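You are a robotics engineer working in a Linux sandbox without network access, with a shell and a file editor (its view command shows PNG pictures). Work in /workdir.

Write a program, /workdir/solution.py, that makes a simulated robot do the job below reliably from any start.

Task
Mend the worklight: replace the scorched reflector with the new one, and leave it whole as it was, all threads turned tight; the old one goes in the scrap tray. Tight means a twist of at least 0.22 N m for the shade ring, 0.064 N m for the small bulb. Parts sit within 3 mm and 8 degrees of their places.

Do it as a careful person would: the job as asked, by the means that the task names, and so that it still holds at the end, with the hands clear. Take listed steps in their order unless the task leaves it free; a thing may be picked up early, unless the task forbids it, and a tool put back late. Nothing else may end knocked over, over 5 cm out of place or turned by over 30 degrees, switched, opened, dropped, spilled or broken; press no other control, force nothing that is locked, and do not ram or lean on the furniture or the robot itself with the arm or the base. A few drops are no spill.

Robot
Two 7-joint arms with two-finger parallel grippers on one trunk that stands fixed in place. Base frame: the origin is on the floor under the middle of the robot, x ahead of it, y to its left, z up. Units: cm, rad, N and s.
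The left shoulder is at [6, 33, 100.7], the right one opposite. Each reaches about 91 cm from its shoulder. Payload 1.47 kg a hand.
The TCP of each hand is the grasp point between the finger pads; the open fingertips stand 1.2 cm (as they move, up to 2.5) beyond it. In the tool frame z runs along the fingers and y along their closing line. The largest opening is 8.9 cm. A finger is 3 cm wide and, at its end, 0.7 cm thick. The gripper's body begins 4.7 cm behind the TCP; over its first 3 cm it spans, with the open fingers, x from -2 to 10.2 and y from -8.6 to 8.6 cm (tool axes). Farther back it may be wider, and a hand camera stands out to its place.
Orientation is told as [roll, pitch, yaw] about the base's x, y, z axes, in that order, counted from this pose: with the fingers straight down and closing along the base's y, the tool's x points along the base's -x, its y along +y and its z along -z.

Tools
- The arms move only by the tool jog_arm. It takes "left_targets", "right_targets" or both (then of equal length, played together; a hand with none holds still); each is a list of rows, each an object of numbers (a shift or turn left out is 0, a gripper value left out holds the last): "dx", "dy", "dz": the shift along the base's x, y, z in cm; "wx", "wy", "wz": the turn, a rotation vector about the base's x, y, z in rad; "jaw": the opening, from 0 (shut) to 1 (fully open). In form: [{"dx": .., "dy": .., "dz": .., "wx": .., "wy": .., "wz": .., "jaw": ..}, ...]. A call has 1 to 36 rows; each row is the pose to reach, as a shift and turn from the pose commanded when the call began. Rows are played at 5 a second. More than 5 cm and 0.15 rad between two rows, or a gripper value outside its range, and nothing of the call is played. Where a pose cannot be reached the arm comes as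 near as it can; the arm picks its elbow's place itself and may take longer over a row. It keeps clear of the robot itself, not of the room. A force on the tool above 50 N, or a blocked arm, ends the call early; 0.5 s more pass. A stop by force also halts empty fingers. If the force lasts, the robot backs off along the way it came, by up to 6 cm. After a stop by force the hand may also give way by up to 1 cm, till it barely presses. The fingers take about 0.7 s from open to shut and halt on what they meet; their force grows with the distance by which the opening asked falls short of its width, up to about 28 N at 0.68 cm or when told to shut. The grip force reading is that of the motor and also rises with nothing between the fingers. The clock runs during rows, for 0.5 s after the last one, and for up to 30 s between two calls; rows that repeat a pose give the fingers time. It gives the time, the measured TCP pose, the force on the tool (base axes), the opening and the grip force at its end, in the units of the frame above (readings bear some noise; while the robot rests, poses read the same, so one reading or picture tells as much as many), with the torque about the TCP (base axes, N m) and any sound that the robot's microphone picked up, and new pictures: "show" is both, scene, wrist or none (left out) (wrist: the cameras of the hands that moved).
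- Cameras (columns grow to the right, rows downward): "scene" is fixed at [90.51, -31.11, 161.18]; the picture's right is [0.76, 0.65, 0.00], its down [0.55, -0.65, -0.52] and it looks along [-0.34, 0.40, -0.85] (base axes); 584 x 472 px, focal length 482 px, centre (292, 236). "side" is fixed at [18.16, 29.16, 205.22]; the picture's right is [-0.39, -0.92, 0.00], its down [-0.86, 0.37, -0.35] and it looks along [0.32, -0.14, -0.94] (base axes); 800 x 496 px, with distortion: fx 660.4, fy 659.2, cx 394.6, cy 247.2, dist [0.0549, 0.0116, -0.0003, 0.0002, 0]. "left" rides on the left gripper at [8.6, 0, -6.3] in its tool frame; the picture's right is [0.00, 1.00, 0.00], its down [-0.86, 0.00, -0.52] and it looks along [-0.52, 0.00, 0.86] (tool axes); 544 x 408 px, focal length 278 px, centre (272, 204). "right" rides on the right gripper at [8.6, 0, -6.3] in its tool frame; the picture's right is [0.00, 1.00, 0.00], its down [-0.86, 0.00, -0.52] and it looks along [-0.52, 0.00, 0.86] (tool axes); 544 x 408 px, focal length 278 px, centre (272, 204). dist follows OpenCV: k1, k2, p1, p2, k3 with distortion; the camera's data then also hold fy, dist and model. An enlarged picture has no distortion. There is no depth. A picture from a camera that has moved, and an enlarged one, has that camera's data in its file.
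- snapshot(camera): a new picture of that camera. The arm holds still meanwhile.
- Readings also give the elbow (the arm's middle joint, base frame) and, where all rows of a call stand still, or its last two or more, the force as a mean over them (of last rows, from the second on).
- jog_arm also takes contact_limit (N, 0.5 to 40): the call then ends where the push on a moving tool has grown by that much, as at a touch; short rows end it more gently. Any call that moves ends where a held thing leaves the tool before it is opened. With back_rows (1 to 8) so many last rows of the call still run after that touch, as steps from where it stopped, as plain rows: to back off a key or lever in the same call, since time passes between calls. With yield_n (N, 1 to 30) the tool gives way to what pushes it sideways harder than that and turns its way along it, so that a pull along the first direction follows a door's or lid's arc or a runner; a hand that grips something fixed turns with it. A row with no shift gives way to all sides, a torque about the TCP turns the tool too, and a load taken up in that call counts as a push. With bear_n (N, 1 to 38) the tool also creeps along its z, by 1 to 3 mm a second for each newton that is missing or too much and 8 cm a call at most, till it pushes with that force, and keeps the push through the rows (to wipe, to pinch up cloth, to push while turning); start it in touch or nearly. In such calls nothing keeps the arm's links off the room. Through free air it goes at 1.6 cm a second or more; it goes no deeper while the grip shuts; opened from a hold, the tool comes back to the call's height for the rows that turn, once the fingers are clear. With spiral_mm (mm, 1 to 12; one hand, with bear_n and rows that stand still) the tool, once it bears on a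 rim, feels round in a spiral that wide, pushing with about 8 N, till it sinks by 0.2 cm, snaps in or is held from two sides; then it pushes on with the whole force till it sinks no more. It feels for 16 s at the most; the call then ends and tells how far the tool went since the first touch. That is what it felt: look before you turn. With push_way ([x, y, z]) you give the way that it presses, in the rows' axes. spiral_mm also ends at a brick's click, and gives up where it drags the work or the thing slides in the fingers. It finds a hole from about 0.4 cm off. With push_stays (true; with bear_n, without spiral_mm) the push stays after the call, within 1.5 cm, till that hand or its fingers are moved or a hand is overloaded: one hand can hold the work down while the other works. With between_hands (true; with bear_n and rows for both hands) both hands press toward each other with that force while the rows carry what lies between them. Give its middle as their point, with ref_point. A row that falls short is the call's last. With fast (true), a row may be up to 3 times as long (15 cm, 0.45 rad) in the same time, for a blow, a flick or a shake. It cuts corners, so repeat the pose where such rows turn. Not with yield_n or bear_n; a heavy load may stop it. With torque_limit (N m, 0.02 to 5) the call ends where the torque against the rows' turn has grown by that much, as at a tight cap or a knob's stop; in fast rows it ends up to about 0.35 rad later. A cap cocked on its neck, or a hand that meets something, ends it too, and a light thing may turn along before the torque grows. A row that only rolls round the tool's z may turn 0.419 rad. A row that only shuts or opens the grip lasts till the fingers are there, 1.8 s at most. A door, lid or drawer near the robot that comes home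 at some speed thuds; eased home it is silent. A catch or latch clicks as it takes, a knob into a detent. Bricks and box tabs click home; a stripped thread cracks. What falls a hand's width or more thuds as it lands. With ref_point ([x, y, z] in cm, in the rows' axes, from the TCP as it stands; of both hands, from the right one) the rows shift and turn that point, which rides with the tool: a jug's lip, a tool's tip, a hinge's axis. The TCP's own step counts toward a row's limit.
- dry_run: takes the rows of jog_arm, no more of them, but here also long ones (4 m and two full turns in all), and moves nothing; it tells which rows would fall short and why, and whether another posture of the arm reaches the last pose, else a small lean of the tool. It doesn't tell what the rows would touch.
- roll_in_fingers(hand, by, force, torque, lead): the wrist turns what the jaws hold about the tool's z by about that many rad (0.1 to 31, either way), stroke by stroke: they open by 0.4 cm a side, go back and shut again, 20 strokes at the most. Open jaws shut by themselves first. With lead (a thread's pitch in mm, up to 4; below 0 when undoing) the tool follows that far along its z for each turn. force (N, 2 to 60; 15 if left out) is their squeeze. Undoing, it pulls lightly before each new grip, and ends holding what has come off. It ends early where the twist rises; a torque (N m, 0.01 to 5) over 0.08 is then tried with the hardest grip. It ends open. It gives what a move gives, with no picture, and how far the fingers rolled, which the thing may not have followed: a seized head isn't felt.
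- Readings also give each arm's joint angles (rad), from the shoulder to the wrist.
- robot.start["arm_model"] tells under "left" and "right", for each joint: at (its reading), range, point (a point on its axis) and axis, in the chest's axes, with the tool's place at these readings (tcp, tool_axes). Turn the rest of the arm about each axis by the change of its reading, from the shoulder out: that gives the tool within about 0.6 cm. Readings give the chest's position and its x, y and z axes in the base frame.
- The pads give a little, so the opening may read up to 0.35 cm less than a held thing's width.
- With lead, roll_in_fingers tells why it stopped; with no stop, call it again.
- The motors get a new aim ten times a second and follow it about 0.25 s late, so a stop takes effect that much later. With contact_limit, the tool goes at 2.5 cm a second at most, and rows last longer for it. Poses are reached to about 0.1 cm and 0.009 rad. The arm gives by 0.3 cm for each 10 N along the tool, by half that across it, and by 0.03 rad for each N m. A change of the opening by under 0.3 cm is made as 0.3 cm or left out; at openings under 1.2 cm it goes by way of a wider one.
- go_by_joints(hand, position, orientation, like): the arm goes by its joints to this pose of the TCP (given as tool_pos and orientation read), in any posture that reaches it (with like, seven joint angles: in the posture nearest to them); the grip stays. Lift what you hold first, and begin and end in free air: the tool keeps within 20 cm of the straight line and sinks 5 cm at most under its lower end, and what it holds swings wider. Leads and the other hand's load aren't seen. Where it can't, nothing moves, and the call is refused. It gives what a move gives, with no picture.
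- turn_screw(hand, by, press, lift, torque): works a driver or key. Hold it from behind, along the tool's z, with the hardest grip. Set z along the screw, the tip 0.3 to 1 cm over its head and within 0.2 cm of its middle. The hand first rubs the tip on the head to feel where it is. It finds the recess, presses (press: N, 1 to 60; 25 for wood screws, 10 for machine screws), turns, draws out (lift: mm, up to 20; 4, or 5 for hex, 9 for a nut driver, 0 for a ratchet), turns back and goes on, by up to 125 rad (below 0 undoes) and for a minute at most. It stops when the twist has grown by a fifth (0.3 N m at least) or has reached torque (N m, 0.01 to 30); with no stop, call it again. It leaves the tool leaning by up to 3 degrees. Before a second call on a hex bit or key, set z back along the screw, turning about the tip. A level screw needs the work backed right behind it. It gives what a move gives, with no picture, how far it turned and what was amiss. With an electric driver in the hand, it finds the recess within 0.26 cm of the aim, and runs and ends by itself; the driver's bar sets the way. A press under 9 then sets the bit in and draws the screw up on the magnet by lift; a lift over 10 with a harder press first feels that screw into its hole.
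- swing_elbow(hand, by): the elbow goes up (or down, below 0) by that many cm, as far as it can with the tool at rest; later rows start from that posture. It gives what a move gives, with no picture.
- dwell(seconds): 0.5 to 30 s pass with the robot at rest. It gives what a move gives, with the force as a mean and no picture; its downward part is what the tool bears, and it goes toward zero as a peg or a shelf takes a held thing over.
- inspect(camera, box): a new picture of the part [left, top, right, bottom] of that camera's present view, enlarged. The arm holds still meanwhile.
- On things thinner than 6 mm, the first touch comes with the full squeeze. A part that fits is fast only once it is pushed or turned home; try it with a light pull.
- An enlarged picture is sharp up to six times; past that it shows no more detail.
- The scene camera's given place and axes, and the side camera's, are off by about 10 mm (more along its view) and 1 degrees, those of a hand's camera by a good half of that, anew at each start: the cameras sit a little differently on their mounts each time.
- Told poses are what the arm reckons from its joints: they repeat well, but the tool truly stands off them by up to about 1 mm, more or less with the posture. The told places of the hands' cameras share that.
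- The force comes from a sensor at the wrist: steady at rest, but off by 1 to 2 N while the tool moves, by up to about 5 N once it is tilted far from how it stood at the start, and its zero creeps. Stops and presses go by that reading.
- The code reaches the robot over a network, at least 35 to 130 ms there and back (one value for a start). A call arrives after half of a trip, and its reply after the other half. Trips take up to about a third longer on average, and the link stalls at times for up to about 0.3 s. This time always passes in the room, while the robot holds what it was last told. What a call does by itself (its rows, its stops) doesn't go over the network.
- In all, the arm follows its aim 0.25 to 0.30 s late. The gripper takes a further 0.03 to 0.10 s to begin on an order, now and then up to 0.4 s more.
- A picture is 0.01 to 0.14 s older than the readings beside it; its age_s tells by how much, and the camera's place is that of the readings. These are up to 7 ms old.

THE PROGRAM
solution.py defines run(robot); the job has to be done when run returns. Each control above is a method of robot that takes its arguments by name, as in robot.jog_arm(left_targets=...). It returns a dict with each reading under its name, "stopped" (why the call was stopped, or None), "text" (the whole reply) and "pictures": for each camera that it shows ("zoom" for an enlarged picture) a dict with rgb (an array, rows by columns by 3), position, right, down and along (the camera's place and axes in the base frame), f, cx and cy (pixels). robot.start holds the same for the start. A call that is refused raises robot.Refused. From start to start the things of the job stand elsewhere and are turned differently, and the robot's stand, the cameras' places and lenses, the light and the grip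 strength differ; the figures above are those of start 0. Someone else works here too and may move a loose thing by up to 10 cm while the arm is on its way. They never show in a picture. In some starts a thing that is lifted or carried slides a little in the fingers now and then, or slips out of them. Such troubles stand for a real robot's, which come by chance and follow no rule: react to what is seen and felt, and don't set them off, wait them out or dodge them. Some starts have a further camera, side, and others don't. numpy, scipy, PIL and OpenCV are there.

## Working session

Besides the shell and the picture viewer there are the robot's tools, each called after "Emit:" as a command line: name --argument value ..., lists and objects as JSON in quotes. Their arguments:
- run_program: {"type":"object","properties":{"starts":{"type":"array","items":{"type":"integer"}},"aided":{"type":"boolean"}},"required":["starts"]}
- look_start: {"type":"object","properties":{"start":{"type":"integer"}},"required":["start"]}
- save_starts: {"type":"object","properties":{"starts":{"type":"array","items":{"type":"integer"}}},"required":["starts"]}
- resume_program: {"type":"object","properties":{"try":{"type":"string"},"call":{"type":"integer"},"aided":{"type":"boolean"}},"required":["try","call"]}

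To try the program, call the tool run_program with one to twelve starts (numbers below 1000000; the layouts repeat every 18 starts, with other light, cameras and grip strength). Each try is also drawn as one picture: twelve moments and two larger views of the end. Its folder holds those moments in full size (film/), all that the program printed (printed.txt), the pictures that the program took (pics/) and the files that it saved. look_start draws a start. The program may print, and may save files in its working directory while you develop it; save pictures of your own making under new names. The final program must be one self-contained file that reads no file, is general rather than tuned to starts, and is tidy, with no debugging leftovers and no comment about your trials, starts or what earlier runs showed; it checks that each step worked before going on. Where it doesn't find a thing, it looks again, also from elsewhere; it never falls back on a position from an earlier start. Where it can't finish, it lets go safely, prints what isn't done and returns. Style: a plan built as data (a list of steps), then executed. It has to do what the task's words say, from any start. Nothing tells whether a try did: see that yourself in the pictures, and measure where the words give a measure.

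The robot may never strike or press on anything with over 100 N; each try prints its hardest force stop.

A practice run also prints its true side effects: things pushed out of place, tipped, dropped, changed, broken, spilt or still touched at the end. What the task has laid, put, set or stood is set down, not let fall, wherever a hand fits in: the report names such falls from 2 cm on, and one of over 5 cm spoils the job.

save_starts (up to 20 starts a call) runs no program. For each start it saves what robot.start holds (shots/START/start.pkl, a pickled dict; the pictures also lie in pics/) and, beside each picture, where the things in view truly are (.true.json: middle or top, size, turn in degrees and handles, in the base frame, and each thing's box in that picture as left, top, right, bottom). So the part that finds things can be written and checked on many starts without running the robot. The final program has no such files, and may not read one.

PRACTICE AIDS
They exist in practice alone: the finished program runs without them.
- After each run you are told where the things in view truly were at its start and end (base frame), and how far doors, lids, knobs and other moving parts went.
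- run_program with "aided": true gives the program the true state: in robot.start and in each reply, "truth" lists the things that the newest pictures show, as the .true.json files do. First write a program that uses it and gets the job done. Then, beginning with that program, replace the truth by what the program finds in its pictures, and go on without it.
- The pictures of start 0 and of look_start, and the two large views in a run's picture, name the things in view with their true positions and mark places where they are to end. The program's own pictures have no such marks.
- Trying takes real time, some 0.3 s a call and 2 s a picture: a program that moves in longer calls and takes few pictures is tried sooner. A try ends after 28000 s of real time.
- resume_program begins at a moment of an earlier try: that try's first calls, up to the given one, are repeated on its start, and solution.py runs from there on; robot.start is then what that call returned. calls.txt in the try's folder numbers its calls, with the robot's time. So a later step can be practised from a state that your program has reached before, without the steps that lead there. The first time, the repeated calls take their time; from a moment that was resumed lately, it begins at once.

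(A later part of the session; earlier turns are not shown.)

```bash
cd /workdir && sed -n 260,500p src/h_job.py; cat src/i_plan.py
```

```text
    @staticmethod
    def grips(arm, part):
        return -min(0.5, 0.6 * part.width) < arm.width - part.width < 0.4

    def centre_on(self, arm, part):
        """Set the open fingers squarely round a part on the lamp, with the wrist in the middle of its range."""
        arm.set_jaw(part.opening, part.opening)
        foot = at_height(self.scene.stand.foot, part.foot[2])
        arm.move(*part.hold_for(arm).pose(foot, arm.yaw_at(foot, np.pi)), within=0.08)

    def release_from_lamp(self, arm, part):
        if part.thread:
            self.unscrew(arm, part)
            part.foot = arm.pos - (part.grip + 0.15) * UP
        part.note_hold(arm)
        if part is self.scene.guard:
            self.unclip(arm)
        part.place = "hand"

    def unscrew(self, arm, part):
        for _ in range(5):
            _, why = arm.roll(by=-30, force=part.thread.squeeze, lead=-0.85 * part.thread.pitch)
            if "come off" in why:
                return
            self.scene.fit_height(arm.look(), part)
            self.centre_on(arm, part)
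        raise Trouble(f"the {part.name} does not come off its thread")

    @staticmethod
    def unclip(arm):
        """Draw the guard up gently, rocking it if it sticks, so that the lamp stays on the table."""
        start = arm.pos[2]
        for k in range(14):
            rock = 0.02 * (-1) ** k * (arm.force[2] < -5) * arm.rot[:, 1]
            arm.nudge(0.12 * UP * (arm.force[2] > -8), rock, hold=2)
            if arm.pos[2] > start + 0.3 and arm.force[2] > -2:
                return
        raise Trouble("the guard does not come off")

    def check_hold(self, part):
        """Look how the part lies in the fingers now."""
        arm = part.hold.arm
        part.follow_hand()
        view = arm.look()
        if not (self.grips(arm, part) and find_held(view, part)):
            part.follow_hand()
            raise Trouble(f"the {part.name} is not in the hand as it should be")
        fit_held([view, arm.look_closer(view, part.hull())], part, [0.2, 0.12, 0.1])
        part.note_hold(arm)

    # -- putting

    def lower(self, part, foot, yaw, rise, axis=UP):
        """Bring the held part over a place and down until it touches; gives how far above the place that is."""
        arm = part.hold.arm
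        pos, rot = part.hold.pose(foot, yaw, axis)
        arm.travel(pos + rise * UP, rot, self.safe_height(part), within=0.15)
        self.check_hold(part)
        pos, rot = part.hold.pose(foot, yaw, axis)
        arm.move(at_height(pos, max(arm.pos[2], pos[2] + rise - 0.5)), rot, within=0.08)
        first = foot[2] + 0.6 if foot[2] < self.scene.table + 4 else self.scene.table + STAND.height + 0.4
        if not arm.sweep(pos + (first - foot[2]) * UP, rot, 0.4, contact_limit=3)["stopped"]:
            arm.move(pos + (first - foot[2]) * UP, rot, within=0.06)
            if not arm.feel((foot[2] - first - 1.0) * UP, limit=2, step=0.1):
                raise Trouble(f"the {part.name} touched nothing")
        if not self.grips(arm, part):
            raise Trouble(f"the {part.name} slipped out")
        part.follow_hand()
        return part.foot[2] - foot[2]

    def let_go(self, part, place):
        arm = part.hold.arm
        arm.set_jaw(part.width + 0.2, part.width + 0.6, part.opening, part.opening)
        part.place, part.hold = place, None
        arm.rise(part.hover, step=1.5)
        self.sight(arm, part, leeway=1.2)

    def put(self, part, goal):
        way = self.choose_place(part.hold, part, goal)
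        if way is None:
            if goal != "table":
                self.put(part, "table")
            raise Trouble(f"the hand does not get the {part.name} to the {goal}")
        {"table": self.put_on_table, "tray": self.put_in_tray, "lamp": self.put_on_lamp}[goal](part, *way)

    def put_on_table(self, part, foot, yaw, axis=UP):
        if abs(self.lower(part, foot, yaw, 3.0, axis)) > 0.45:
            self.scene.bench.bare &= distances_from(foot) > 2
            raise Trouble(f"the {part.name} did not come down on the bare table")
        part.foot, part.axis, part.yaw = at_height(part.foot, foot[2]), axis, yaw
        self.let_go(part, "table")

    def put_in_tray(self, part, foot, yaw):
        if abs(self.lower(part, foot, yaw, 4.5)) > 0.8:
            self.find_tray()
            raise Trouble(f"the {part.name} did not come down on the tray's floor")
        part.foot, part.axis = at_height(part.foot, foot[2]), UP
        self.let_go(part, "tray")
        self.find_tray()
        if not self.scene.tray.covers(-5.0)[cells_of(part.foot)]:
            part.place = "table"
            raise Trouble(f"the {part.name} is not in the tray")

    def put_on_lamp(self, part, foot, yaw):
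        scene, arm = self.scene, part.hold.arm
        rise = self.safe_height(part) - part.hold.depth - foot[2]
        pos, rot = part.hold.pose(foot, yaw)
        aside = rot @ ([-3, 12 * np.sign(part.hold.foot[1]), 0] if part.aside else [-5, 0, 0])
        arm.travel(arm.drawn_in(pos + rise * UP + at_height(aside, 0), rot), rot, self.safe_height(part))
        self.aim_at_socket(arm, part)
        self.insert(arm, part, yaw, rise)
        part.foot, part.axis = at_height(scene.stand.foot, part.foot[2]), UP
        if part.thread:
            part.place = "lamp"
            self.screw_down(arm, part)
            self.tighten(arm, part)
        self.let_go(part, "lamp")
        if part is scene.guard:
            self.snap_home(arm)

    def aim_at_socket(self, arm, part):
        scene, view = self.scene, arm.look()
        part.follow_hand()
        if not scene.locate([view], scene.stand, 3.0) and not scene.locate([view], scene.stand, 12.0):
            raise Trouble("the lamp is not to be seen")
        core = [thing for thing in scene.lamp() if thing.shape in (STAND, RING)]
        close = arm.look_closer(view, np.concatenate([thing.hull(7.0 * (thing is scene.stand)) for thing in core]))
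        refine([close], core, scene.blockers(core))
        scene.set_lamp(scene.stand.foot)

    def insert(self, arm, part, yaw, rise):
        """Get the part over or into the socket: straight down, else by a light push, else by feeling round."""
        foot = self.scene.stand.foot + part.entry * UP
        short = self.lower(part, foot, yaw, rise)
        for search_options in ({}, dict(spiral_mm=4)):
            if 0.3 < short < 2.6:
                arm.nudge(hold=8, bear_n=5, push_way=[0, 0, -1], **search_options)
                part.follow_hand()
                short = part.foot[2] - foot[2]
        if abs(short) > 0.35:
            raise Trouble(f"the {part.name} did not go onto the lamp")

    def screw_down(self, arm, part):
        thread = part.thread
        for _ in range(4):
            self.centre_on(arm, part)
            _, why = arm.roll(by=30, force=thread.squeeze, lead=thread.pitch, torque=thread.snug)
            short = self.scene.fit_height(arm.look(), part)
            if "twist" in why:
                break
        if short > 0.3:
            raise Trouble(f"the {part.name} did not run down its thread")
        self.scene.set_lamp(self.scene.stand.foot)

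    def tighten(self, arm, part):
        """Turn on in small steps until the wrist feels the twist, bearing down so that the lamp stays put."""
        thread = part.thread
        for _ in range(3):
            self.centre_on(arm, part)
            slack = arm.twist
            self.close_on(arm, part)
            arm.nudge(hold=4, bear_n=thread.push)
            for _ in range(int(1.2 / thread.step)):
                arm.nudge(spin=-thread.step * UP, steps=2, hold=2, bear_n=thread.push)
                if arm.twist - slack > thread.tight:
                    arm.nudge(hold=5, bear_n=1)
                    return
        raise Trouble(f"the {part.name} does not get tight")

    def snap_home(self, arm):
        scene = self.scene
        for push in (24, 30, 36):
            self.touch_top(arm, margin=1.2)
            snapped = heard(arm.nudge(hold=12, bear_n=push), "snap")
            arm.nudge(hold=6, bear_n=1.5)
            proud = arm.pos[2] - fingertip(0) - scene.table - scene.guard.seat - GUARD.height
            arm.move(arm.pos + 2.5 * UP)
            if proud < (0.2 if snapped else 0.05):
                scene.set_lamp(scene.stand.foot)
                return
        raise Trouble("the guard does not snap home")

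    # -- whole steps

    def bring(self, name, goal):
        """Get a part from wherever it is now to its goal."""
        part = getattr(self.scene, name)
        for other in self.scene.parts:
            if other.place == "hand" and (other is not part or abs(other.hold.lean) > 0.7):
                self.put(other, "table")
        if part.place == "unknown":
            self.find(part)
        if part.place == goal == "table":
            return
        if part.place == "table":
            self.make_ready(part, goal)
        if part.place != "hand":
            if goal == "tray":
                self.find_tray()
            self.take(part, goal)
        self.put(part, goal)

    def make_ready(self, part, goal):
        """Stand a part that lies or is hemmed in on a better place; if need be, first clear its neighbours away."""
        loose = [other for other in self.scene.parts if other.place == "table" and other is not part]
        loose.sort(key=lambda other: level_gap(other.foot, part.foot))
        near = (other for other in loose if level_gap(other.foot, part.foot) < 20 and self.choose_grip(other, "table"))
        for _ in range(5):
            if not part.lying and self.choose_grip(part, goal):
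                return
            chosen = part if self.choose_grip(part, "table") else next(near, None)
            if chosen is None:
                break
            self.take(chosen, "table")
            self.put(chosen, "table")
        part.place = "unknown"
        part.not_at.append(part.foot)
        raise Trouble(f"no hand gets at the {part.name}")

    def recover(self):
        """After trouble: see what the hands still hold, and get them clear."""
        for arm in self.arms:
            part = self.load_of(arm)
            if part and not self.grips(arm, part):
                part.follow_hand()
                part.place, part = "unknown", None
            if not part and arm.width < FULL_OPENING - 1:
                arm.set_jaw(*[min(arm.width + 1.5, FULL_OPENING)] * 3)
            arm.rise(self.safe_height(part), step=1.0)
            if arm.twisted:
                self.rest(arm)

    def clear_hands(self):
        for part in self.scene.parts:
            if part.place == "hand":
                self.put(part, "table")
        for arm in self.arms:
            self.rest(arm)


# ---------------------------------------------------------------- the plan

PLAN = [
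    ("find the lamp", Job.survey, ()),
    ("calibrate the cameras", Job.calibrate, ()),
    ("find the tray, the new reflector and room on the table", Job.map_bench, ()),
    ("take off the guard", Job.bring, ("guard", "table")),
    ("unscrew the bulb", Job.bring, ("bulb", "table")),
    ("unscrew the shade ring", Job.bring, ("ring", "table")),
    ("put the scorched reflector in the scrap tray", Job.bring, ("old", "tray")),
    ("put on the new reflector", Job.bring, ("new", "lamp")),
    ("screw the shade ring tight", Job.bring, ("ring", "lamp")),
    ("screw the bulb tight", Job.bring, ("bulb", "lamp")),
    ("snap on the guard", Job.bring, ("guard", "lamp")),
    ("take the hands clear", Job.clear_hands, ()),
]
ATTEMPTS = 7


def carry_out(job, action, arguments):
    """Do one step, starting afresh after any trouble; tells whether it got done."""
    for attempt in range(ATTEMPTS):
        try:
            if attempt:
                job.recover()
            action(job, *arguments)
            return True
        except Trouble as trouble:
            print(f"Trouble: {trouble}.")
    return False


def run(robot):
    job = Job(robot)
    for number, (_, action, arguments) in enumerate(PLAN):
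        if not carry_out(job, action, arguments):
            carry_out(job, Job.recover, ())
            carry_out(job, Job.clear_hands, ())
            print("Not done: " + "; ".join(words for words, _, _ in PLAN[number:]) + ".")
            return
    print("Done: the worklight is whole again, and the scorched reflector is in the tray.")
```

```bash
cd /workdir && cat dev/q.sh dev/log.py dev/faults.py dev/ed.py; ls runs | tail -14
```

```text
#!/bin/bash
# q.sh run [grep] : method-level trace
grep -v '^ *#' runs/$1/trace.txt | grep -v '^\.$' | grep -E "${2:-.}" | sed 's/  */ /g' | cut -c1-${3:-190}

# ---- development harness
import pickle as _pk, time as _tm
np.set_printoptions(precision=2,suppress=True)
class Spy:
    def __init__(s,robot):
        s._r=robot; s.start=robot.start; s.Refused=robot.Refused; s.log=[]; s.T={}; s.last=robot.start; s.n=0; s.tag=''; s.verbose=True
        s._see(robot.start)
    def _see(s,r):
        for t in r.get('truth') or []:
            if 'centre' in t: s.T[t['name']]=t
    def c(s,n): return np.array(s.T[n]['centre'])
    def __getattr__(s,name):
        def f(**kw):
            r=getattr(s._r,name)(**kw); s.n+=1; s._see(r)
            if 'left_tool_pos' in r: s.last=r
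            h=kw.get('hand') or kw.get('camera') or ('left' if 'left_targets' in kw else 'right')
            for cam,p in (r.get('pictures') or {}).items():
                q=dict(p); q['rgb']=cv2.imencode('.png',p['rgb'],[cv2.IMWRITE_PNG_COMPRESSION,1])[1]
                if h in('left','right'): s.log.append(dict(n=s.n,tag=s.tag,cam=cam,hand=h,pic=q,read={k:v for k,v in s.last.items() if k.startswith(h+'_')},truth={t['name']:t for t in r.get('truth') or [] if 'centre' in t}))
            if s.verbose and name not in('snapshot','inspect') and h in('left','right'):
                ex=[l[:110] for l in r['text'].split('\n') if not l.startswith(('left_','right_','chest','clock')) and 'joints allow' not in l]
                o={k:v for k,v in kw.items() if not k.endswith('targets') and k!='hand'}
                print(f"   #{s.n} {name[:4]} {h[0]} t{r['clock']:.0f}",r[h+'_tool_pos'],r[h+'_orientation'],'F',r.get(h+'_mean force',r[h+'_wrist_force']),'T',r[h+'_wrist_torque'][2],'w',r[h+'_grip_width'],'j7',r[h+'_joint angles'][6],o or '',ex or '')
            return r
        return f
    def save(s): _pk.dump(s.log,open('log.pkl','wb'))

import builtins as _b
_TR=open('trace.txt','w')
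def print(*a,**k):
    _b.print(*a,file=_TR,flush=True)
    t=' '.join(map(str,a))
    if t.startswith(('!!!','TROUBLE','Trouble','Not done','Done','Trying')) or '!!!' in t: _b.print(t[:200])

# ---- development: injected faults, chosen by layout
_LAY={(49.5,-5.9):4,(67.2,-12.6):13,(64.1,-14.4):15,(72.0,12.4):5,(54.1,15.4):14,(61.9,7.0):2,(64.6,5.7):7,(57.2,4.5):8,(64.0,-6.4):10,(55.0,1.6):11,(50.5,-0.1):12}
_done=set()
def _lay():
    f=_S['job'].scene.stand.foot; k=min(_LAY,key=lambda p: level_gap(p,f))
    return _LAY[k] if level_gap(k,f)<1.2 else -1
def _once(table,kind,part):
    if _FAULTS.get(_lay(),('',))[0]==kind and part.name.split()[0] in _FAULTS[_lay()][1] and (kind,part.name) not in _done:
        _done.add((kind,part.name)); print('!!! FAULT',kind,part.name); return True
def _drop(arm):
    w=arm.width+1.2; arm.set_jaw(w,w,w); arm.set_jaw(0,0,0,0)
def _hook(name,before=None,after=None):
    f=getattr(Job,name)
    def g(self,*a,**k):
        if before: before(self,*a,**k)
        r=f(self,*a,**k)
        if after: after(self,*a,**k)
        return r
    setattr(Job,name,g)
def _low(self,arm,part):
    if _once(0,'low',part): arm.sweep(arm.pos+2*UP,arm.rot,.8); _drop(arm)
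def _high(self,part):
    if _once(0,'high',part): _drop(part.hold.arm)
def _ins(self,arm,part,yaw,rise):
    if _once(0,'insert',part):
        pos,rot=part.hold.pose(self.scene.stand.foot+part.entry*UP,yaw); arm.travel(pos+rise*UP,rot,self.safe_height(part),within=.15); _drop(arm)
def _carry(self,part,foot,yaw,rise,axis=UP):
    if foot[2]<75 and _once(0,'carry',part):
        arm=part.hold.arm; pos,rot=part.hold.pose(foot,yaw); arm.move(arm.drawn_in(at_height(pos,arm.pos[2]),rot),rot); _drop(arm)
def _topple(self,part,foot,yaw,axis=UP):
    if _once(0,'topple',part):
        arm=min(self.arms,key=lambda a: level_gap(a.pos,foot)); d=heading(_FAULTS[_lay()][2])
        arm.set_jaw(0,0,0); p=foot-5*d+(2.36+5.3)*UP
        arm.travel(p,arm.rot,self.safe_height()); arm.sweep(p+6.3*d,arm.rot,.7); arm.rise(self.safe_height()); arm.set_jaw(7,7,7)
_hook('release_from_lamp',after=_low); _hook('check_hold',before=_high); _hook('insert',before=_ins); _hook('lower',before=_carry); _hook('put_on_table',after=_topple)
_leans=Part.leans.fget
def _l(self):
    f=_FAULTS.get(_lay(),('',)); L=_leans(self)
    return (f[1],*L) if f[0]=='lean' and self.place=='table' and not self.lying and not self.aside else L
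Part.leans=property(_l)
def ed(p,*pairs):
    p='/workdir/src/'+p; s=open(p).read()
    for a,b in zip(pairs[::2],pairs[1::2]):
        assert s.count(a)==1,(p,s.count(a),a[:60]); s=s.replace(a,b)
    open(p,'w').write(s)
039_start121
039_start122
039_start123
039_start76
040_start110
040_start113
040_start115
040_start116
040_start118
040_start119
040_start120
040_start121
040_start123
040_start76
```

```bash
cd /workdir && dev/q.sh 040_start76 . 170 | head -120
```

```text
SURVEY worklight@[49. -5.5 73. ] err[-0.5 0.4 1. ] tilt 0/0 ??? 
FIT_MOUNT worklight@[49.55 -5.83 72.31] err[0.05 0.07 0.31] tilt 0/0 left [ 0.87 -0.04 -0.12] [ 0.07 0.18 -0. ] 
FIT_MOUNT worklight@[49.61 -5.97 72.12] err[ 0.11 -0.07 0.12] tilt 0/0 right [-0.24 0.42 -0.13] [-0.72 0.37 0.06] 
FIT_MOUNT worklight@[49.55 -5.83 72.01] err[0.05 0.07 0.01] tilt 0/0 left [ 0.87 -0.04 0.18] [0.07 0.2 0. ] 
FIT_MOUNT worklight@[49.61 -5.97 72.01] err[ 0.11 -0.07 0.01] tilt 0/0 right [-0.25 0.41 -0.03] [-0.8 0.4 0.08] 
HUNT new refle@[50.81 18.47 72.01] table err[0.21 0.27 0.01] tilt 0/0 1.0 cpu9
MAP_BENCH [ 54. -35. 72.01] -4 true ([53.9, -35.1, 73.7], -93.0) cpu12
CHOOSE_GRIP wire guar@[49.61 -5.97 81.76] lamp err[ 0.11 -0.07 -0.01] tilt 0/0 right [0. 0. 4.6] [ 0. 0. -1.] 
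SIGHT wire guar@[49.61 -5.99 81.76] lamp err[ 0.11 -0.09 -0.01] tilt 0/0 
SIGHT wire guar@[49.53 -6. 81.76] lamp err[ 0.03 -0.1 -0.01] tilt 0/0 
CHECK_HOLD wire guar@[49.63 -6.04 89.43] hand err[ 0.03 -0.15 0.15] tilt 0/0 hold [0.07 0.13 4.51] [-0.25 0.1 ] 
CHECK_HOLD wire guar@[58.92 5.98 75.03] hand err[ 0.03 -0.12 0.16] tilt 0/0 hold [0.03 0.08 4.51] [-0.18 0.27] 
LOWER wire guar@[59.01 6.05 72.13] hand err[ 0.01 -0.15 0.16] tilt 0/0 0.12 
SIGHT wire guar@[58.97 6.05 72.01] table err[ 0.07 -0.15 0.04] tilt 0/0 
LET_GO wire guar@[58.97 6.05 72.01] table err[ 0.07 -0.15 0.04] tilt 0/0 
CHOOSE_GRIP small bul@[49.53 -6. 80.61] lamp err[ 0.03 -0.1 -0.01] tilt 0/0 right [0. 0. 5.4] [ 0. 0. -1.] 
SIGHT small bul@[49.59 -6. 80.61] lamp err[ 0.09 -0.1 -0.01] tilt 0/0 
SIGHT small bul@[49.54 -6. 80.61] lamp err[ 0.04 -0.1 -0.01] tilt 0/0 
UNSCREW small bul@[49.54 -6. 80.61] lamp err[ 0.04 -0.2 -1.41] tilt 0/0 ??? 
CHECK_HOLD small bul@[49.6 -5.9 84.94] hand err[ 0.1 -0.03 0.11] tilt 1/0 hold [-0.07 0.02 5.33] [ 0.99 -2.05] 
CHECK_HOLD small bul@[ 54.95 -18.11 75.02] hand err[-0.02 -0.12 0.09] tilt 0/0 hold [-0.01 0.17 5.29] [ 1.19 -2.51] 
LOWER small bul@[ 54.96 -18.02 72.14] hand err[-0.02 -0.13 0.11] tilt 0/0 0.13 
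SIGHT small bul@[ 55. -18.04 72.01] table err[ 0. -0.04 -0.01] tilt 0/0 
LET_GO small bul@[ 55. -18.04 72.01] table err[ 0. -0.04 -0.01] tilt 0/0 
!!! FAULT topple small bulb
CHOOSE_GRIP shade rin@[49.54 -6. 80.61] lamp err[ 0.04 -0.1 0.06] tilt 0/0 right [0. 0. 2.3] [ 0. 0. -1.] 
SIGHT shade rin@[49.58 -6.02 80.61] lamp err[ 0.08 -0.12 0.06] tilt 0/0 
SIGHT shade rin@[49.5 -6.05 80.61] lamp err[-0. -0.15 0.06] tilt 0/0 
FIT_HEIGHT shade rin@[49.62 -5.94 81.33] lamp err[ 0.12 -0.04 0.08] tilt 0/0 0.72 
UNSCREW shade rin@[49.62 -5.94 81.33] lamp err[ 0.02 -0.04 -0.62] tilt 0/0 ??? 
CHECK_HOLD shade rin@[49.63 -5.97 84.77] hand err[ 0.03 -0.07 0.12] tilt 0/0 hold [-0.01 -0.08 2.34] [-0.25 -0.22] 
CHECK_HOLD shade rin@[ 67.94 -58.12 75. ] hand err[-0.05 -0.12 0.05] tilt 0/0 hold [0. 0.08 2.32] [-0.33 -0.23] 
LOWER shade rin@[ 68.03 -58.02 72.13] hand err[ 0.03 -0.11 0.08] tilt 0/0 0.12 
SIGHT shade rin@[ 68.02 -57.99 72.01] table err[ 0.02 -0.09 0.06] tilt 0/0 
LET_GO shade rin@[ 68.02 -57.99 72.01] table err[ 0.02 -0.09 0.06] tilt 0/0 
FIND_TRAY [ 54. -35. 72.01] -4 true ([53.9, -35.1, 73.7], -93.0) 
CHOOSE_GRIP scorched @[49.61 -5.93 80.41] lamp err[ 0.11 -0.03 0.01] tilt 0/0 right [0. 6.65 3.9 ] [ 0. 0. -1.] 
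SIGHT scorched @[49.57 -6.15 80.41] lamp err[ 0.07 -0.25 0.01] tilt 0/0 
SIGHT scorched @[49.58 -6.14 80.41] lamp err[ 0.08 -0.24 0.01] tilt 0/0 
CHECK_HOLD scorched @[49.49 -6.27 83.94] hand err[ 0.09 -0.18 0.14] tilt 0/0 hold [-0.14 6.74 3.86] [-0.3 0.86] 
CHECK_HOLD scorched @[ 54.07 -35. 76.85] hand err[-0.03 -0.2 0.05] tilt 0/0 hold [-0.15 6.76 3.84] [-0.31 0.72] 
LOWER scorched @[ 53.98 -34.96 72.51] hand err[-0.01 -0.26 0.11] tilt 0/0 0.1 
SIGHT scorched @[ 54. -34.96 72.41] tray err[-0. -0.26 0.01] tilt 0/0 
LET_GO scorched @[ 54. -34.96 72.41] tray err[-0. -0.26 0.01] tilt 0/0 
FIND_TRAY [ 54. -35. 72.01] -4 true ([53.9, -35.1, 73.7], -93.0) 
CHOOSE_GRIP new refle@[50.81 18.47 72.01] table err[0.21 0.27 0.01] tilt 0/0 right [0. 6.65 3.9 ] [ 0. 0. -1.] 
MAKE_READY new refle@[50.81 18.47 72.01] table err[0.21 0.27 0.01] tilt 0/0 
CHOOSE_GRIP new refle@[50.81 18.47 72.01] table err[0.21 0.27 0.01] tilt 0/0 right [0. 6.65 3.9 ] [ 0. 0. -1.] 
Trouble: the new reflector is no longer where it was.
TRUTH worklight [49.5, -5.9, 77.3] t0 y-139.0 | scorched [54.0, -34.7, 73.9] t0 y-151.0 | new refle [50.6, 25.3, 73.5] t0 y-137.0 | shade rin [68.0, -57.9, 72.9] t0 y-5.0
HUNT new refle@[50.69 25.4 72.01] table err[0.09 0.1 0.01] tilt 0/0 1.0 
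FIND new refle@[50.65 25.32 72.01] table err[0.05 0.02 0.01] tilt 0/0 
CHOOSE_GRIP new refle@[50.65 25.32 72.01] table err[0.05 0.02 0.01] tilt 0/0 right [0. 6.65 3.9 ] [ 0. 0. -1.] 
MAKE_READY new refle@[50.65 25.32 72.01] table err[0.05 0.02 0.01] tilt 0/0 
CHOOSE_GRIP new refle@[50.65 25.32 72.01] table err[0.05 0.02 0.01] tilt 0/0 right [0. 6.65 3.9 ] [ 0. 0. -1.] 
SIGHT new refle@[50.79 25.08 72.01] table err[ 0.19 -0.22 0.01] tilt 0/0 
SIGHT new refle@[50.78 25.02 72.01] table err[ 0.18 -0.28 0.01] tilt 0/0 
CHECK_HOLD new refle@[50.73 24.79 75.04] hand err[ 0.14 -0.22 0.14] tilt 1/1 hold [-0.12 6.7 3.75] [-0.36 -0.14] 
AIM_AT_SOCKET worklight@[49.57 -5.88 72.01] err[0.07 0.02 0.01] tilt 0/0 
CHECK_HOLD new refle@[49.76 -5.96 83.76] hand err[ 0.06 -0.27 0.16] tilt 1/1 hold [-0.06 6.69 3.83] [-0.46 0.69] 
LOWER new refle@[49.59 -5.91 82.54] hand err[-0.02 -0.21 0.14] tilt 0/1 2.13 
INSERT new refle@[49.6 -5.97 80.68] hand err[-0.01 -0.16 0.08] tilt 0/1 
SIGHT new refle@[49.57 -6.16 80.68] lamp err[-0.03 -0.36 0.28] tilt 0/0 ??? 
LET_GO new refle@[49.57 -6.16 80.68] lamp err[-0.03 -0.36 0.28] tilt 0/0 ??? 
CHOOSE_GRIP shade rin@[ 68.02 -57.99 72.01] table err[ 0.02 -0.09 0.06] tilt 0/0 right [0. 0. 2.3] [ 0. 0. -1.] 
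MAKE_READY shade rin@[ 68.02 -57.99 72.01] table err[ 0.02 -0.09 0.06] tilt 0/0 
CHOOSE_GRIP shade rin@[ 68.02 -57.99 72.01] table err[ 0.02 -0.09 0.06] tilt 0/0 right [0. 0. 2.3] [ 0. 0. -1.] 
SIGHT shade rin@[ 68.02 -58. 72.01] table err[ 0.02 -0.1 0.06] tilt 0/0 
SIGHT shade rin@[ 67.95 -57.95 72.01] table err[-0.05 -0.05 0.06] tilt 0/0 
CHECK_HOLD shade rin@[ 68.04 -58.02 75.11] hand err[ 0.04 -0.12 0.16] tilt 0/0 hold [0.14 0.03 2.19] [-0.59 0.32] 
AIM_AT_SOCKET worklight@[49.69 -5.99 72.01] err[ 0.19 -0.09 0.01] tilt 0/0 
CHECK_HOLD shade rin@[49.68 -6.11 85.13] hand err[-0.02 -0.11 0.08] tilt 0/0 hold [-0.04 0.12 2.13] [-0.84 0.37] 
LOWER shade rin@[49.66 -5.99 82.61] hand err[-0.03 -0.19 0.16] tilt 0/0 1.15 
INSERT shade rin@[49.5 -6.02 81.49] hand err[-0.03 -0.23 0.14] tilt 2/0 
FIT_HEIGHT shade rin@[49.65 -5.82 80.63] lamp err[ 0.15 -0.02 -0.02] tilt 0/0 0.02 
FIT_HEIGHT shade rin@[49.41 -6.14 80.44] lamp err[-0.09 -0.34 -0.11] tilt 0/0 -0.17 
SCREW_DOWN shade rin@[49.4 -6.14 80.61] lamp err[-0.1 -0.34 0.06] tilt 0/0 
TIGHTEN shade rin@[49.4 -6.14 80.61] lamp err[-0.1 -0.34 0.06] tilt 0/0 
SIGHT shade rin@[49.48 -5.92 80.61] lamp err[-0.02 -0.12 0.06] tilt 0/0 
LET_GO shade rin@[49.48 -5.92 80.61] lamp err[-0.02 -0.12 0.06] tilt 0/0 
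CHOOSE_GRIP small bul@[ 55. -18.04 72.01] table err[ -3.1 -19.54 1.89] tilt 0/80 ??? right [0. 0. 5.4] [ 0. 0. -1.] 
MAKE_READY small bul@[ 55. -18.04 72.01] table err[ -3.1 -19.54 1.89] tilt 0/80 ??? 
CHOOSE_GRIP small bul@[ 55. -18.04 72.01] table err[ -3.1 -19.54 1.89] tilt 0/80 ??? right [0. 0. 5.4] [ 0. 0. -1.] 
Trouble: the small bulb is no longer where it was.
TRUTH worklight [49.5, -5.8, 77.3] t0 y-140.0 | scorched [54.0, -34.7, 73.9] t0 y-151.0 | new refle [49.5, -5.7, 81.9] t0 y176.0 | shade rin [49.5, -5.8, 81.5] t0 y38.0 |
HUNT small bul@[54.53 1.48 73.29] table err[ 0.04 -0.36 0.11] tilt 80/80 1.0 cpu31
FIND small bul@[54.47 1.94 73.29] table err[-0.08 -0.28 0.11] tilt 80/80 cpu32
CHOOSE_GRIP small bul@[54.47 1.94 73.29] table err[-0.08 -0.28 0.11] tilt 80/80 
CHOOSE_GRIP wire guar@[58.97 6.05 72.01] table err[ 0.07 -0.15 0.04] tilt 0/0 right [0. 0. 4.6] [ 0. 0. -1.] 
CHOOSE_GRIP wire guar@[58.97 6.05 72.01] table err[ 0.07 -0.15 0.04] tilt 0/0 right [0. 0. 4.6] [ 0. 0. -1.] 
SIGHT wire guar@[58.99 6.07 72.01] table err[ 0.09 -0.13 0.04] tilt 0/0 
SIGHT wire guar@[58.97 5.98 72.01] table err[ 0.07 -0.22 0.04] tilt 0/0 
CHECK_HOLD wire guar@[59.05 6.01 75.05] hand err[ 0.04 -0.09 0.07] tilt 0/0 hold [0.07 0.06 4.6 ] [0.07 0.39] 
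CHECK_HOLD wire guar@[57.11 13.03 75.07] hand err[ 0.11 -0.18 0.09] tilt 0/0 hold [0.1 0.08 4.57] [-0.03 0.43] 
LOWER wire guar@[57.04 13.01 72.1 ] hand err[ 0.04 -0.09 0.12] tilt 0/0 0.09 
SIGHT wire guar@[57.06 13.04 72.01] table err[ 0.06 -0.06 0.04] tilt 0/0 
LET_GO wire guar@[57.06 13.04 72.01] table err[ 0.06 -0.06 0.04] tilt 0/0 
CHOOSE_GRIP small bul@[54.47 1.94 73.29] table err[-0.08 -0.28 0.11] tilt 80/80 right [-4.29 0. 3.85] [ 0.84 0. -0.54] 
CHOOSE_GRIP small bul@[54.47 1.94 73.29] table err[-0.08 -0.28 0.11] tilt 80/80 right [-4.29 0. 3.85] [ 0.84 0. -0.54] 
SIGHT small bul@[54.61 2.11 73.29] table err[ 0.01 -0.31 0.12] tilt 80/80 
SIGHT small bul@[54.73 2.51 73.29] table err[ 0.05 -0.18 0.12] tilt 80/80 
Trouble: the fingers met something on the way to the small bulb.
TRUTH worklight [49.5, -5.8, 77.3] t0 y-140.0 | scorched [54.0, -34.7, 73.9] t0 y-151.0 | new refle [49.5, -5.7, 81.9] t0 y176.0 | shade rin [49.5, -5.8, 81.5] t0 y38.0 |
CHOOSE_GRIP small bul@[54.73 2.51 73.29] table err[ 0.05 -0.18 0.12] tilt 80/80 right [-4.29 0. 3.85] [ 0.84 0. -0.54] 
CHOOSE_GRIP small bul@[54.73 2.51 73.29] table err[ 0.05 -0.18 0.12] tilt 80/80 right [-4.29 0. 3.85] [ 0.84 0. -0.54] 
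SIGHT small bul@[54.76 2.61 73.29] table err[ 0.05 -0.17 0.12] tilt 80/80 
SIGHT small bul@[54.68 2.53 73.29] table err[ 0. -0.17 0.12] tilt 80/80 
Trouble: the fingers met something on the way to the small bulb.
TRUTH worklight [49.5, -5.8, 77.3] t0 y-140.0 | scorched [54.0, -34.7, 73.9] t0 y-151.0 | new refle [49.5, -5.7, 81.9] t0 y176.0 | shade rin [49.5, -5.8, 81.5] t0 y38.0 |
CHOOSE_GRIP small bul@[54.68 2.53 73.29] table err[ 0. -0.17 0.12] tilt 80/80 right [-4.29 0. 3.85] [ 0.84 0. -0.54] 
CHOOSE_GRIP small bul@[54.68 2.53 73.29] table err[ 0. -0.17 0.12] tilt 80/80 right [-4.29 0. 3.85] [ 0.84 0. -0.54] 
SIGHT small bul@[54.75 2.63 73.29] table err[ 0.03 -0.15 0.12] tilt 80/80 
SIGHT small bul@[54.7 2.57 73.3 ] table err[ 0.01 -0.15 0.12] tilt 80/80 
Trouble: the fingers met something on the way to the small bulb.
TRUTH worklight [49.5, -5.8, 77.3] t0 y-140.0 | scorched [54.0, -34.7, 73.9] t0 y-151.0 | new refle [49.5, -5.7, 81.9] t0 y176.0 | shade rin [49.5, -5.8, 81.5] t0 y38.0 |
CHOOSE_GRIP small bul@[54.7 2.57 73.3 ] table err[ 0.01 -0.15 0.12] tilt 80/80 right [-4.29 0. 3.85] [ 0.84 0. -0.54] 
CHOOSE_GRIP small bul@[54.7 2.57 73.3 ] table err[ 0.01 -0.15 0.12] tilt 80/80 right [-4.29 0. 3.85] [ 0.84 0. -0.54] 
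SIGHT small bul@[54.75 2.6 73.3 ] table err[ 0.04 -0.17 0.12] tilt 80/80 
SIGHT small bul@[54.69 2.69 73.3 ] table err[-0.03 -0.09 0.12] tilt 80/80 
Trouble: the fingers met something on the way to the small bulb.
```

```bash
cd /workdir && dev/q.sh 040_start118 . 170 | head -120
```

```text
SURVEY worklight@[64.5 -7. 73. ] err[ 0.5 -0.6 1. ] tilt 0/0 ??? 
FIT_MOUNT worklight@[63.83 -6.42 72.09] err[-0.17 -0.02 0.09] tilt 0/0 left [-0.2 -0.17 -0.13] [0.09 0.34 0.14] 
FIT_MOUNT worklight@[64.02 -6.57 71.98] err[ 0.02 -0.17 -0.02] tilt 0/0 right [ 0.05 0.15 -0.02] [ 0.83 -0.65 -0.02] 
FIT_MOUNT worklight@[63.83 -6.42 72.08] err[-0.17 -0.02 0.08] tilt 0/0 left [-0.21 -0.16 -0.12] [0.1 0.38 0.27] 
FIT_MOUNT worklight@[64.02 -6.57 72.08] err[ 0.02 -0.17 0.08] tilt 0/0 right [ 0.06 0.17 -0.11] [ 0.94 -0.72 0.01] 
HUNT new refle@[69.8 14.49 72.08] table err[ 0. -0.21 0.08] tilt 0/0 1.0 cpu9
MAP_BENCH [ 68. -34.5 72.08] 3 true ([68.0, -34.1, 73.7], -86.0) cpu12
CHOOSE_GRIP wire guar@[64.02 -6.57 81.83] lamp err[ 0.02 -0.17 0.05] tilt 0/0 right [0. 0. 4.6] [ 0. 0. -1.] 
SIGHT wire guar@[63.96 -6.56 81.83] lamp err[-0.04 -0.16 0.05] tilt 0/0 
SIGHT wire guar@[63.95 -6.56 81.83] lamp err[-0.05 -0.16 0.05] tilt 0/0 
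CHECK_HOLD wire guar@[63.97 -6.63 89.44] hand err[-0.06 -0.14 0.16] tilt 0/0 hold [-0.01 0.08 4.6 ] [-0.73 0.03] 
CHECK_HOLD wire guar@[ 70.04 -18.07 75.19] hand err[-0.07 -0.18 0.11] tilt 0/0 hold [0.09 0.1 4.58] [-0.87 -0.07] 
LOWER wire guar@[ 70.05 -17.99 72.14] hand err[-0.04 -0.17 0.16] tilt 0/0 0.06 
SIGHT wire guar@[ 70.12 -18.04 72.08] table err[ 0.02 -0.14 0.1 ] tilt 0/0 
LET_GO wire guar@[ 70.12 -18.04 72.08] table err[ 0.02 -0.14 0.1 ] tilt 0/0 
CHOOSE_GRIP small bul@[63.95 -6.56 80.68] lamp err[-0.05 -0.16 0.05] tilt 0/0 right [0. 0. 5.4] [ 0. 0. -1.] 
SIGHT small bul@[63.98 -6.54 80.68] lamp err[-0.02 -0.14 0.05] tilt 0/0 
SIGHT small bul@[63.95 -6.57 80.68] lamp err[-0.05 -0.17 0.05] tilt 0/0 
UNSCREW small bul@[63.95 -6.57 80.68] lamp err[-0.05 -0.17 -1.45] tilt 0/1 ??? 
CHECK_HOLD small bul@[64.12 -6.46 84.9 ] hand err[ 0.01 -0.2 0.07] tilt 1/1 hold [-0.02 -0.07 5.48] [ 1.11 -1.35] 
CHECK_HOLD small bul@[ 70.88 -57.18 75.14] hand err[-0.11 -0.16 0.12] tilt 0/1 hold [-0.1 0.22 5.46] [ 1.4 -2.11] 
LOWER small bul@[ 71.01 -57.01 72.09] hand err[-0.1 -0.12 0.07] tilt 0/1 0.01 
SIGHT small bul@[ 71.12 -57.05 72.08] table err[-0.08 -0.15 0.05] tilt 0/0 
LET_GO small bul@[ 71.12 -57.05 72.08] table err[-0.08 -0.15 0.05] tilt 0/0 
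CHOOSE_GRIP shade rin@[63.95 -6.57 80.68] lamp err[-0.05 -0.17 0.13] tilt 0/0 right [0. 0. 2.3] [ 0. 0. -1.] 
SIGHT shade rin@[63.95 -6.54 80.68] lamp err[-0.05 -0.14 0.13] tilt 0/0 
SIGHT shade rin@[63.89 -6.58 80.68] lamp err[-0.11 -0.18 0.13] tilt 0/0 
FIT_HEIGHT shade rin@[64.07 -6.54 81.33] lamp err[ 0.07 -0.14 0.08] tilt 0/0 0.65 
UNSCREW shade rin@[64.07 -6.54 81.33] lamp err[ 0.07 -0.14 -0.52] tilt 0/0 ??? 
CHECK_HOLD shade rin@[64.07 -6.54 84.86] hand err[ 0.07 -0.14 0.11] tilt 0/0 hold [ 0.03 -0.1 2.33] [-0.21 -0.46] 
CHECK_HOLD shade rin@[ 64.93 -66.24 75.1 ] hand err[-0.17 -0.14 0.15] tilt 0/0 hold [-0.05 0.09 2.28] [-0.04 -0.44] 
LOWER shade rin@[ 65.05 -65.99 72.16] hand err[-0.05 -0.09 0.11] tilt 0/0 0.08 
SIGHT shade rin@[ 65.08 -66.05 72.08] table err[-0.02 -0.15 0.13] tilt 0/0 
LET_GO shade rin@[ 65.08 -66.05 72.08] table err[-0.02 -0.15 0.13] tilt 0/0 
FIND_TRAY [ 68. -34. 72.08] 3 true ([68.0, -34.1, 73.7], -86.0) 
CHOOSE_GRIP scorched @[64.06 -6.53 80.48] lamp err[ 0.06 -0.13 0.08] tilt 0/0 right [0. 6.65 3.9 ] [ 0. 0. -1.] 
SIGHT scorched @[64.01 -6.69 80.48] lamp err[ 0.01 -0.29 0.08] tilt 0/0 
SIGHT scorched @[64. -6.71 80.48] lamp err[-0. -0.31 0.08] tilt 0/0 
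CHECK_HOLD scorched @[63.87 -6.93 83.92] hand err[-0.02 -0.24 0.12] tilt 0/1 hold [-0.16 6.73 4. ] [0.38 0.73] 
CHECK_HOLD scorched @[ 68.03 -34. 76.91] hand err[-0.08 -0.3 0.11] tilt 0/0 hold [-0.15 6.75 3.95] [0.08 0.34] 
LOWER scorched @[ 68.04 -33.99 72.51] hand err[-0.06 -0.29 0.11] tilt 0/0 0.03 
SIGHT scorched @[ 68.08 -33.97 72.48] tray err[-0.02 -0.27 0.08] tilt 0/0 
LET_GO scorched @[ 68.08 -33.97 72.48] tray err[-0.02 -0.27 0.08] tilt 0/0 
FIND_TRAY [ 68. -34. 72.08] 3 true ([68.0, -34.1, 73.7], -86.0) 
CHOOSE_GRIP new refle@[69.8 14.49 72.08] table err[ 0. -0.21 0.08] tilt 0/0 left [0. 6.65 3.9 ] [ 0. 0. -1.] 
MAKE_READY new refle@[69.8 14.49 72.08] table err[ 0. -0.21 0.08] tilt 0/0 
CHOOSE_GRIP new refle@[69.8 14.49 72.08] table err[ 0. -0.21 0.08] tilt 0/0 left [0. 6.65 3.9 ] [ 0. 0. -1.] 
SIGHT new refle@[69.67 14.51 72.08] table err[-0.13 -0.19 0.08] tilt 0/0 
SIGHT new refle@[69.62 14.5 72.08] table err[-0.18 -0.2 0.08] tilt 0/0 
CHECK_HOLD new refle@[69.65 14.58 75.24] hand err[-0.05 -0.14 0.34] tilt 0/0 hold [0.1 6.61 3.73] [-0.27 0.11] 
AIM_AT_SOCKET worklight@[63.93 -6.26 72.08] err[-0.07 0.14 0.08] tilt 0/0 
CHECK_HOLD new refle@[63.81 -6.27 83.77] hand err[-0.18 -0.18 0.07] tilt 1/0 hold [0.06 6.62 3.85] [0.27 0.37] 
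LOWER new refle@[63.89 -6.34 82.23] hand err[-0.11 -0.04 0.13] tilt 0/0 1.75 
INSERT new refle@[64.2 -6.58 80.37] hand err[ 0.02 -0.25 -0.13] tilt 1/3 
SIGHT new refle@[63.88 -6.53 80.37] lamp err[-0.22 -0.23 -0.03] tilt 0/0 
LET_GO new refle@[63.88 -6.53 80.37] lamp err[-0.22 -0.23 -0.03] tilt 0/0 
CHOOSE_GRIP shade rin@[ 65.08 -66.05 72.08] table err[-0.02 -0.15 0.13] tilt 0/0 right [0. 0. 2.3] [ 0. 0. -1.] 
MAKE_READY shade rin@[ 65.08 -66.05 72.08] table err[-0.02 -0.15 0.13] tilt 0/0 
CHOOSE_GRIP shade rin@[ 65.08 -66.05 72.08] table err[-0.02 -0.15 0.13] tilt 0/0 right [0. 0. 2.3] [ 0. 0. -1.] 
SIGHT shade rin@[ 65.08 -66.03 72.08] table err[-0.02 -0.13 0.13] tilt 0/0 
SIGHT shade rin@[ 65.03 -66.04 72.08] table err[-0.07 -0.14 0.13] tilt 0/0 
CHECK_HOLD shade rin@[ 65.04 -66.1 75.14] hand err[-0.06 -0.2 0.09] tilt 0/0 hold [0.03 0.1 2.29] [-0.56 -0.5 ] 
AIM_AT_SOCKET worklight@[64.07 -6.56 72.08] err[ 0.07 -0.16 0.08] tilt 0/0 
!!! FAULT insert shade ring
Trouble: the shade ring is not in the hand as it should be.
TRUTH worklight [64.0, -6.4, 77.3] t0 y-63.0 | scorched [68.1, -33.7, 73.9] t0 y-66.0 | new refle [64.1, -6.3, 81.9] t0 y-43.0 | shade rin [64.0, -6.4, 82.3] t0 y119.0 | 
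FIT_HEIGHT shade rin@[64.06 -6.54 82.41] unknown err[ 0.06 -0.14 1.06] tilt 0/0 ??? 1.73 
SPOT_ON_LAMP shade rin@[64.06 -6.54 82.41] lamp err[ 0.06 -0.14 1.06] tilt 0/0 ??? 1.0 
FIND shade rin@[64.06 -6.54 82.41] lamp err[ 0.06 -0.14 1.06] tilt 0/0 ??? 
CHOOSE_GRIP shade rin@[64.06 -6.54 82.41] lamp err[ 0.06 -0.14 1.06] tilt 0/0 ??? right [0. 0. 2.3] [ 0. 0. -1.] 
SIGHT shade rin@[64.06 -6.51 82.41] lamp err[ 0.06 -0.11 1.06] tilt 0/0 ??? 
FIND_LAMP worklight@[64.03 -6.53 72.08] err[ 0.03 -0.13 0.08] tilt 0/0 
Trouble: the shade ring is no longer where it was.
TRUTH worklight [64.0, -6.4, 77.3] t0 y-63.0 | scorched [68.1, -33.7, 73.9] t0 y-66.0 | new refle [64.1, -6.3, 81.9] t0 y-43.0 | shade rin [64.0, -6.4, 82.3] t0 y119.0 | 
CHOOSE_GRIP shade rin@[64.03 -6.53 82.41] lamp err[ 0.03 -0.13 1.06] tilt 0/0 ??? right [0. 0. 2.3] [ 0. 0. -1.] 
SIGHT shade rin@[64.04 -6.51 82.41] lamp err[ 0.04 -0.11 1.06] tilt 0/0 ??? 
FIND_LAMP worklight@[64.01 -6.55 72.08] err[ 0.01 -0.15 0.08] tilt 0/0 
Trouble: the shade ring is no longer where it was.
TRUTH worklight [64.0, -6.4, 77.3] t0 y-63.0 | scorched [68.1, -33.7, 73.9] t0 y-66.0 | new refle [64.1, -6.3, 81.9] t0 y-43.0 | shade rin [64.0, -6.4, 82.3] t0 y119.0 | 
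CHOOSE_GRIP shade rin@[64. -6.56 82.41] lamp err[ 0. -0.16 1.06] tilt 0/0 ??? right [0. 0. 2.3] [ 0. 0. -1.] 
SIGHT shade rin@[64.06 -6.54 82.41] lamp err[ 0.06 -0.14 1.06] tilt 0/0 ??? 
FIND_LAMP worklight@[64.03 -6.53 72.08] err[ 0.03 -0.13 0.08] tilt 0/0 
Trouble: the shade ring is no longer where it was.
TRUTH worklight [64.0, -6.4, 77.3] t0 y-63.0 | scorched [68.1, -33.7, 73.9] t0 y-66.0 | new refle [64.1, -6.3, 81.9] t0 y-43.0 | shade rin [64.0, -6.4, 82.3] t0 y119.0 | 
CHOOSE_GRIP shade rin@[64.03 -6.53 82.41] lamp err[ 0.03 -0.13 1.06] tilt 0/0 ??? right [0. 0. 2.3] [ 0. 0. -1.] 
SIGHT shade rin@[64.06 -6.5 82.41] lamp err[ 0.06 -0.1 1.06] tilt 0/0 ??? 
FIND_LAMP worklight@[64. -6.45 72.08] err[ 0. -0.05 0.08] tilt 0/0 
Trouble: the shade ring is no longer where it was.
TRUTH worklight [64.0, -6.4, 77.3] t0 y-63.0 | scorched [68.1, -33.7, 73.9] t0 y-66.0 | new refle [64.1, -6.3, 81.9] t0 y-43.0 | shade rin [64.0, -6.4, 82.3] t0 y119.0 | 
CHOOSE_GRIP shade rin@[64. -6.45 82.41] lamp err[-0. -0.05 1.06] tilt 0/0 ??? right [0. 0. 2.3] [ 0. 0. -1.] 
SIGHT shade rin@[64.34 -6.45 82.41] lamp err[ 0.34 -0.05 1.06] tilt 0/0 ??? 
FIND_LAMP worklight@[64.04 -6.53 72.08] err[ 0.04 -0.13 0.08] tilt 0/0 
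Trouble: the shade ring is no longer where it was.
TRUTH worklight [64.0, -6.4, 77.3] t0 y-63.0 | scorched [68.1, -33.7, 73.9] t0 y-66.0 | new refle [64.1, -6.3, 81.9] t0 y-43.0 | shade rin [64.0, -6.4, 82.3] t0 y119.0 | 
CHOOSE_GRIP shade rin@[64.04 -6.53 82.41] lamp err[ 0.04 -0.13 1.06] tilt 0/0 ??? right [0. 0. 2.3] [ 0. 0. -1.] 
SIGHT shade rin@[64.08 -6.48 82.41] lamp err[ 0.08 -0.08 1.06] tilt 0/0 ??? 
FIND_LAMP worklight@[64.04 -6.54 72.08] err[ 0.04 -0.14 0.08] tilt 0/0 
Trouble: the shade ring is no longer where it was.
TRUTH worklight [64.0, -6.4, 77.3] t0 y-63.0 | scorched [68.1, -33.7, 73.9] t0 y-66.0 | new refle [64.1, -6.3, 81.9] t0 y-43.0 | shade rin [64.0, -6.4, 82.3] t0 y119.0 | 
Not done: screw the shade ring tight; screw the bulb tight; snap on the guard; take the hands clear.
```

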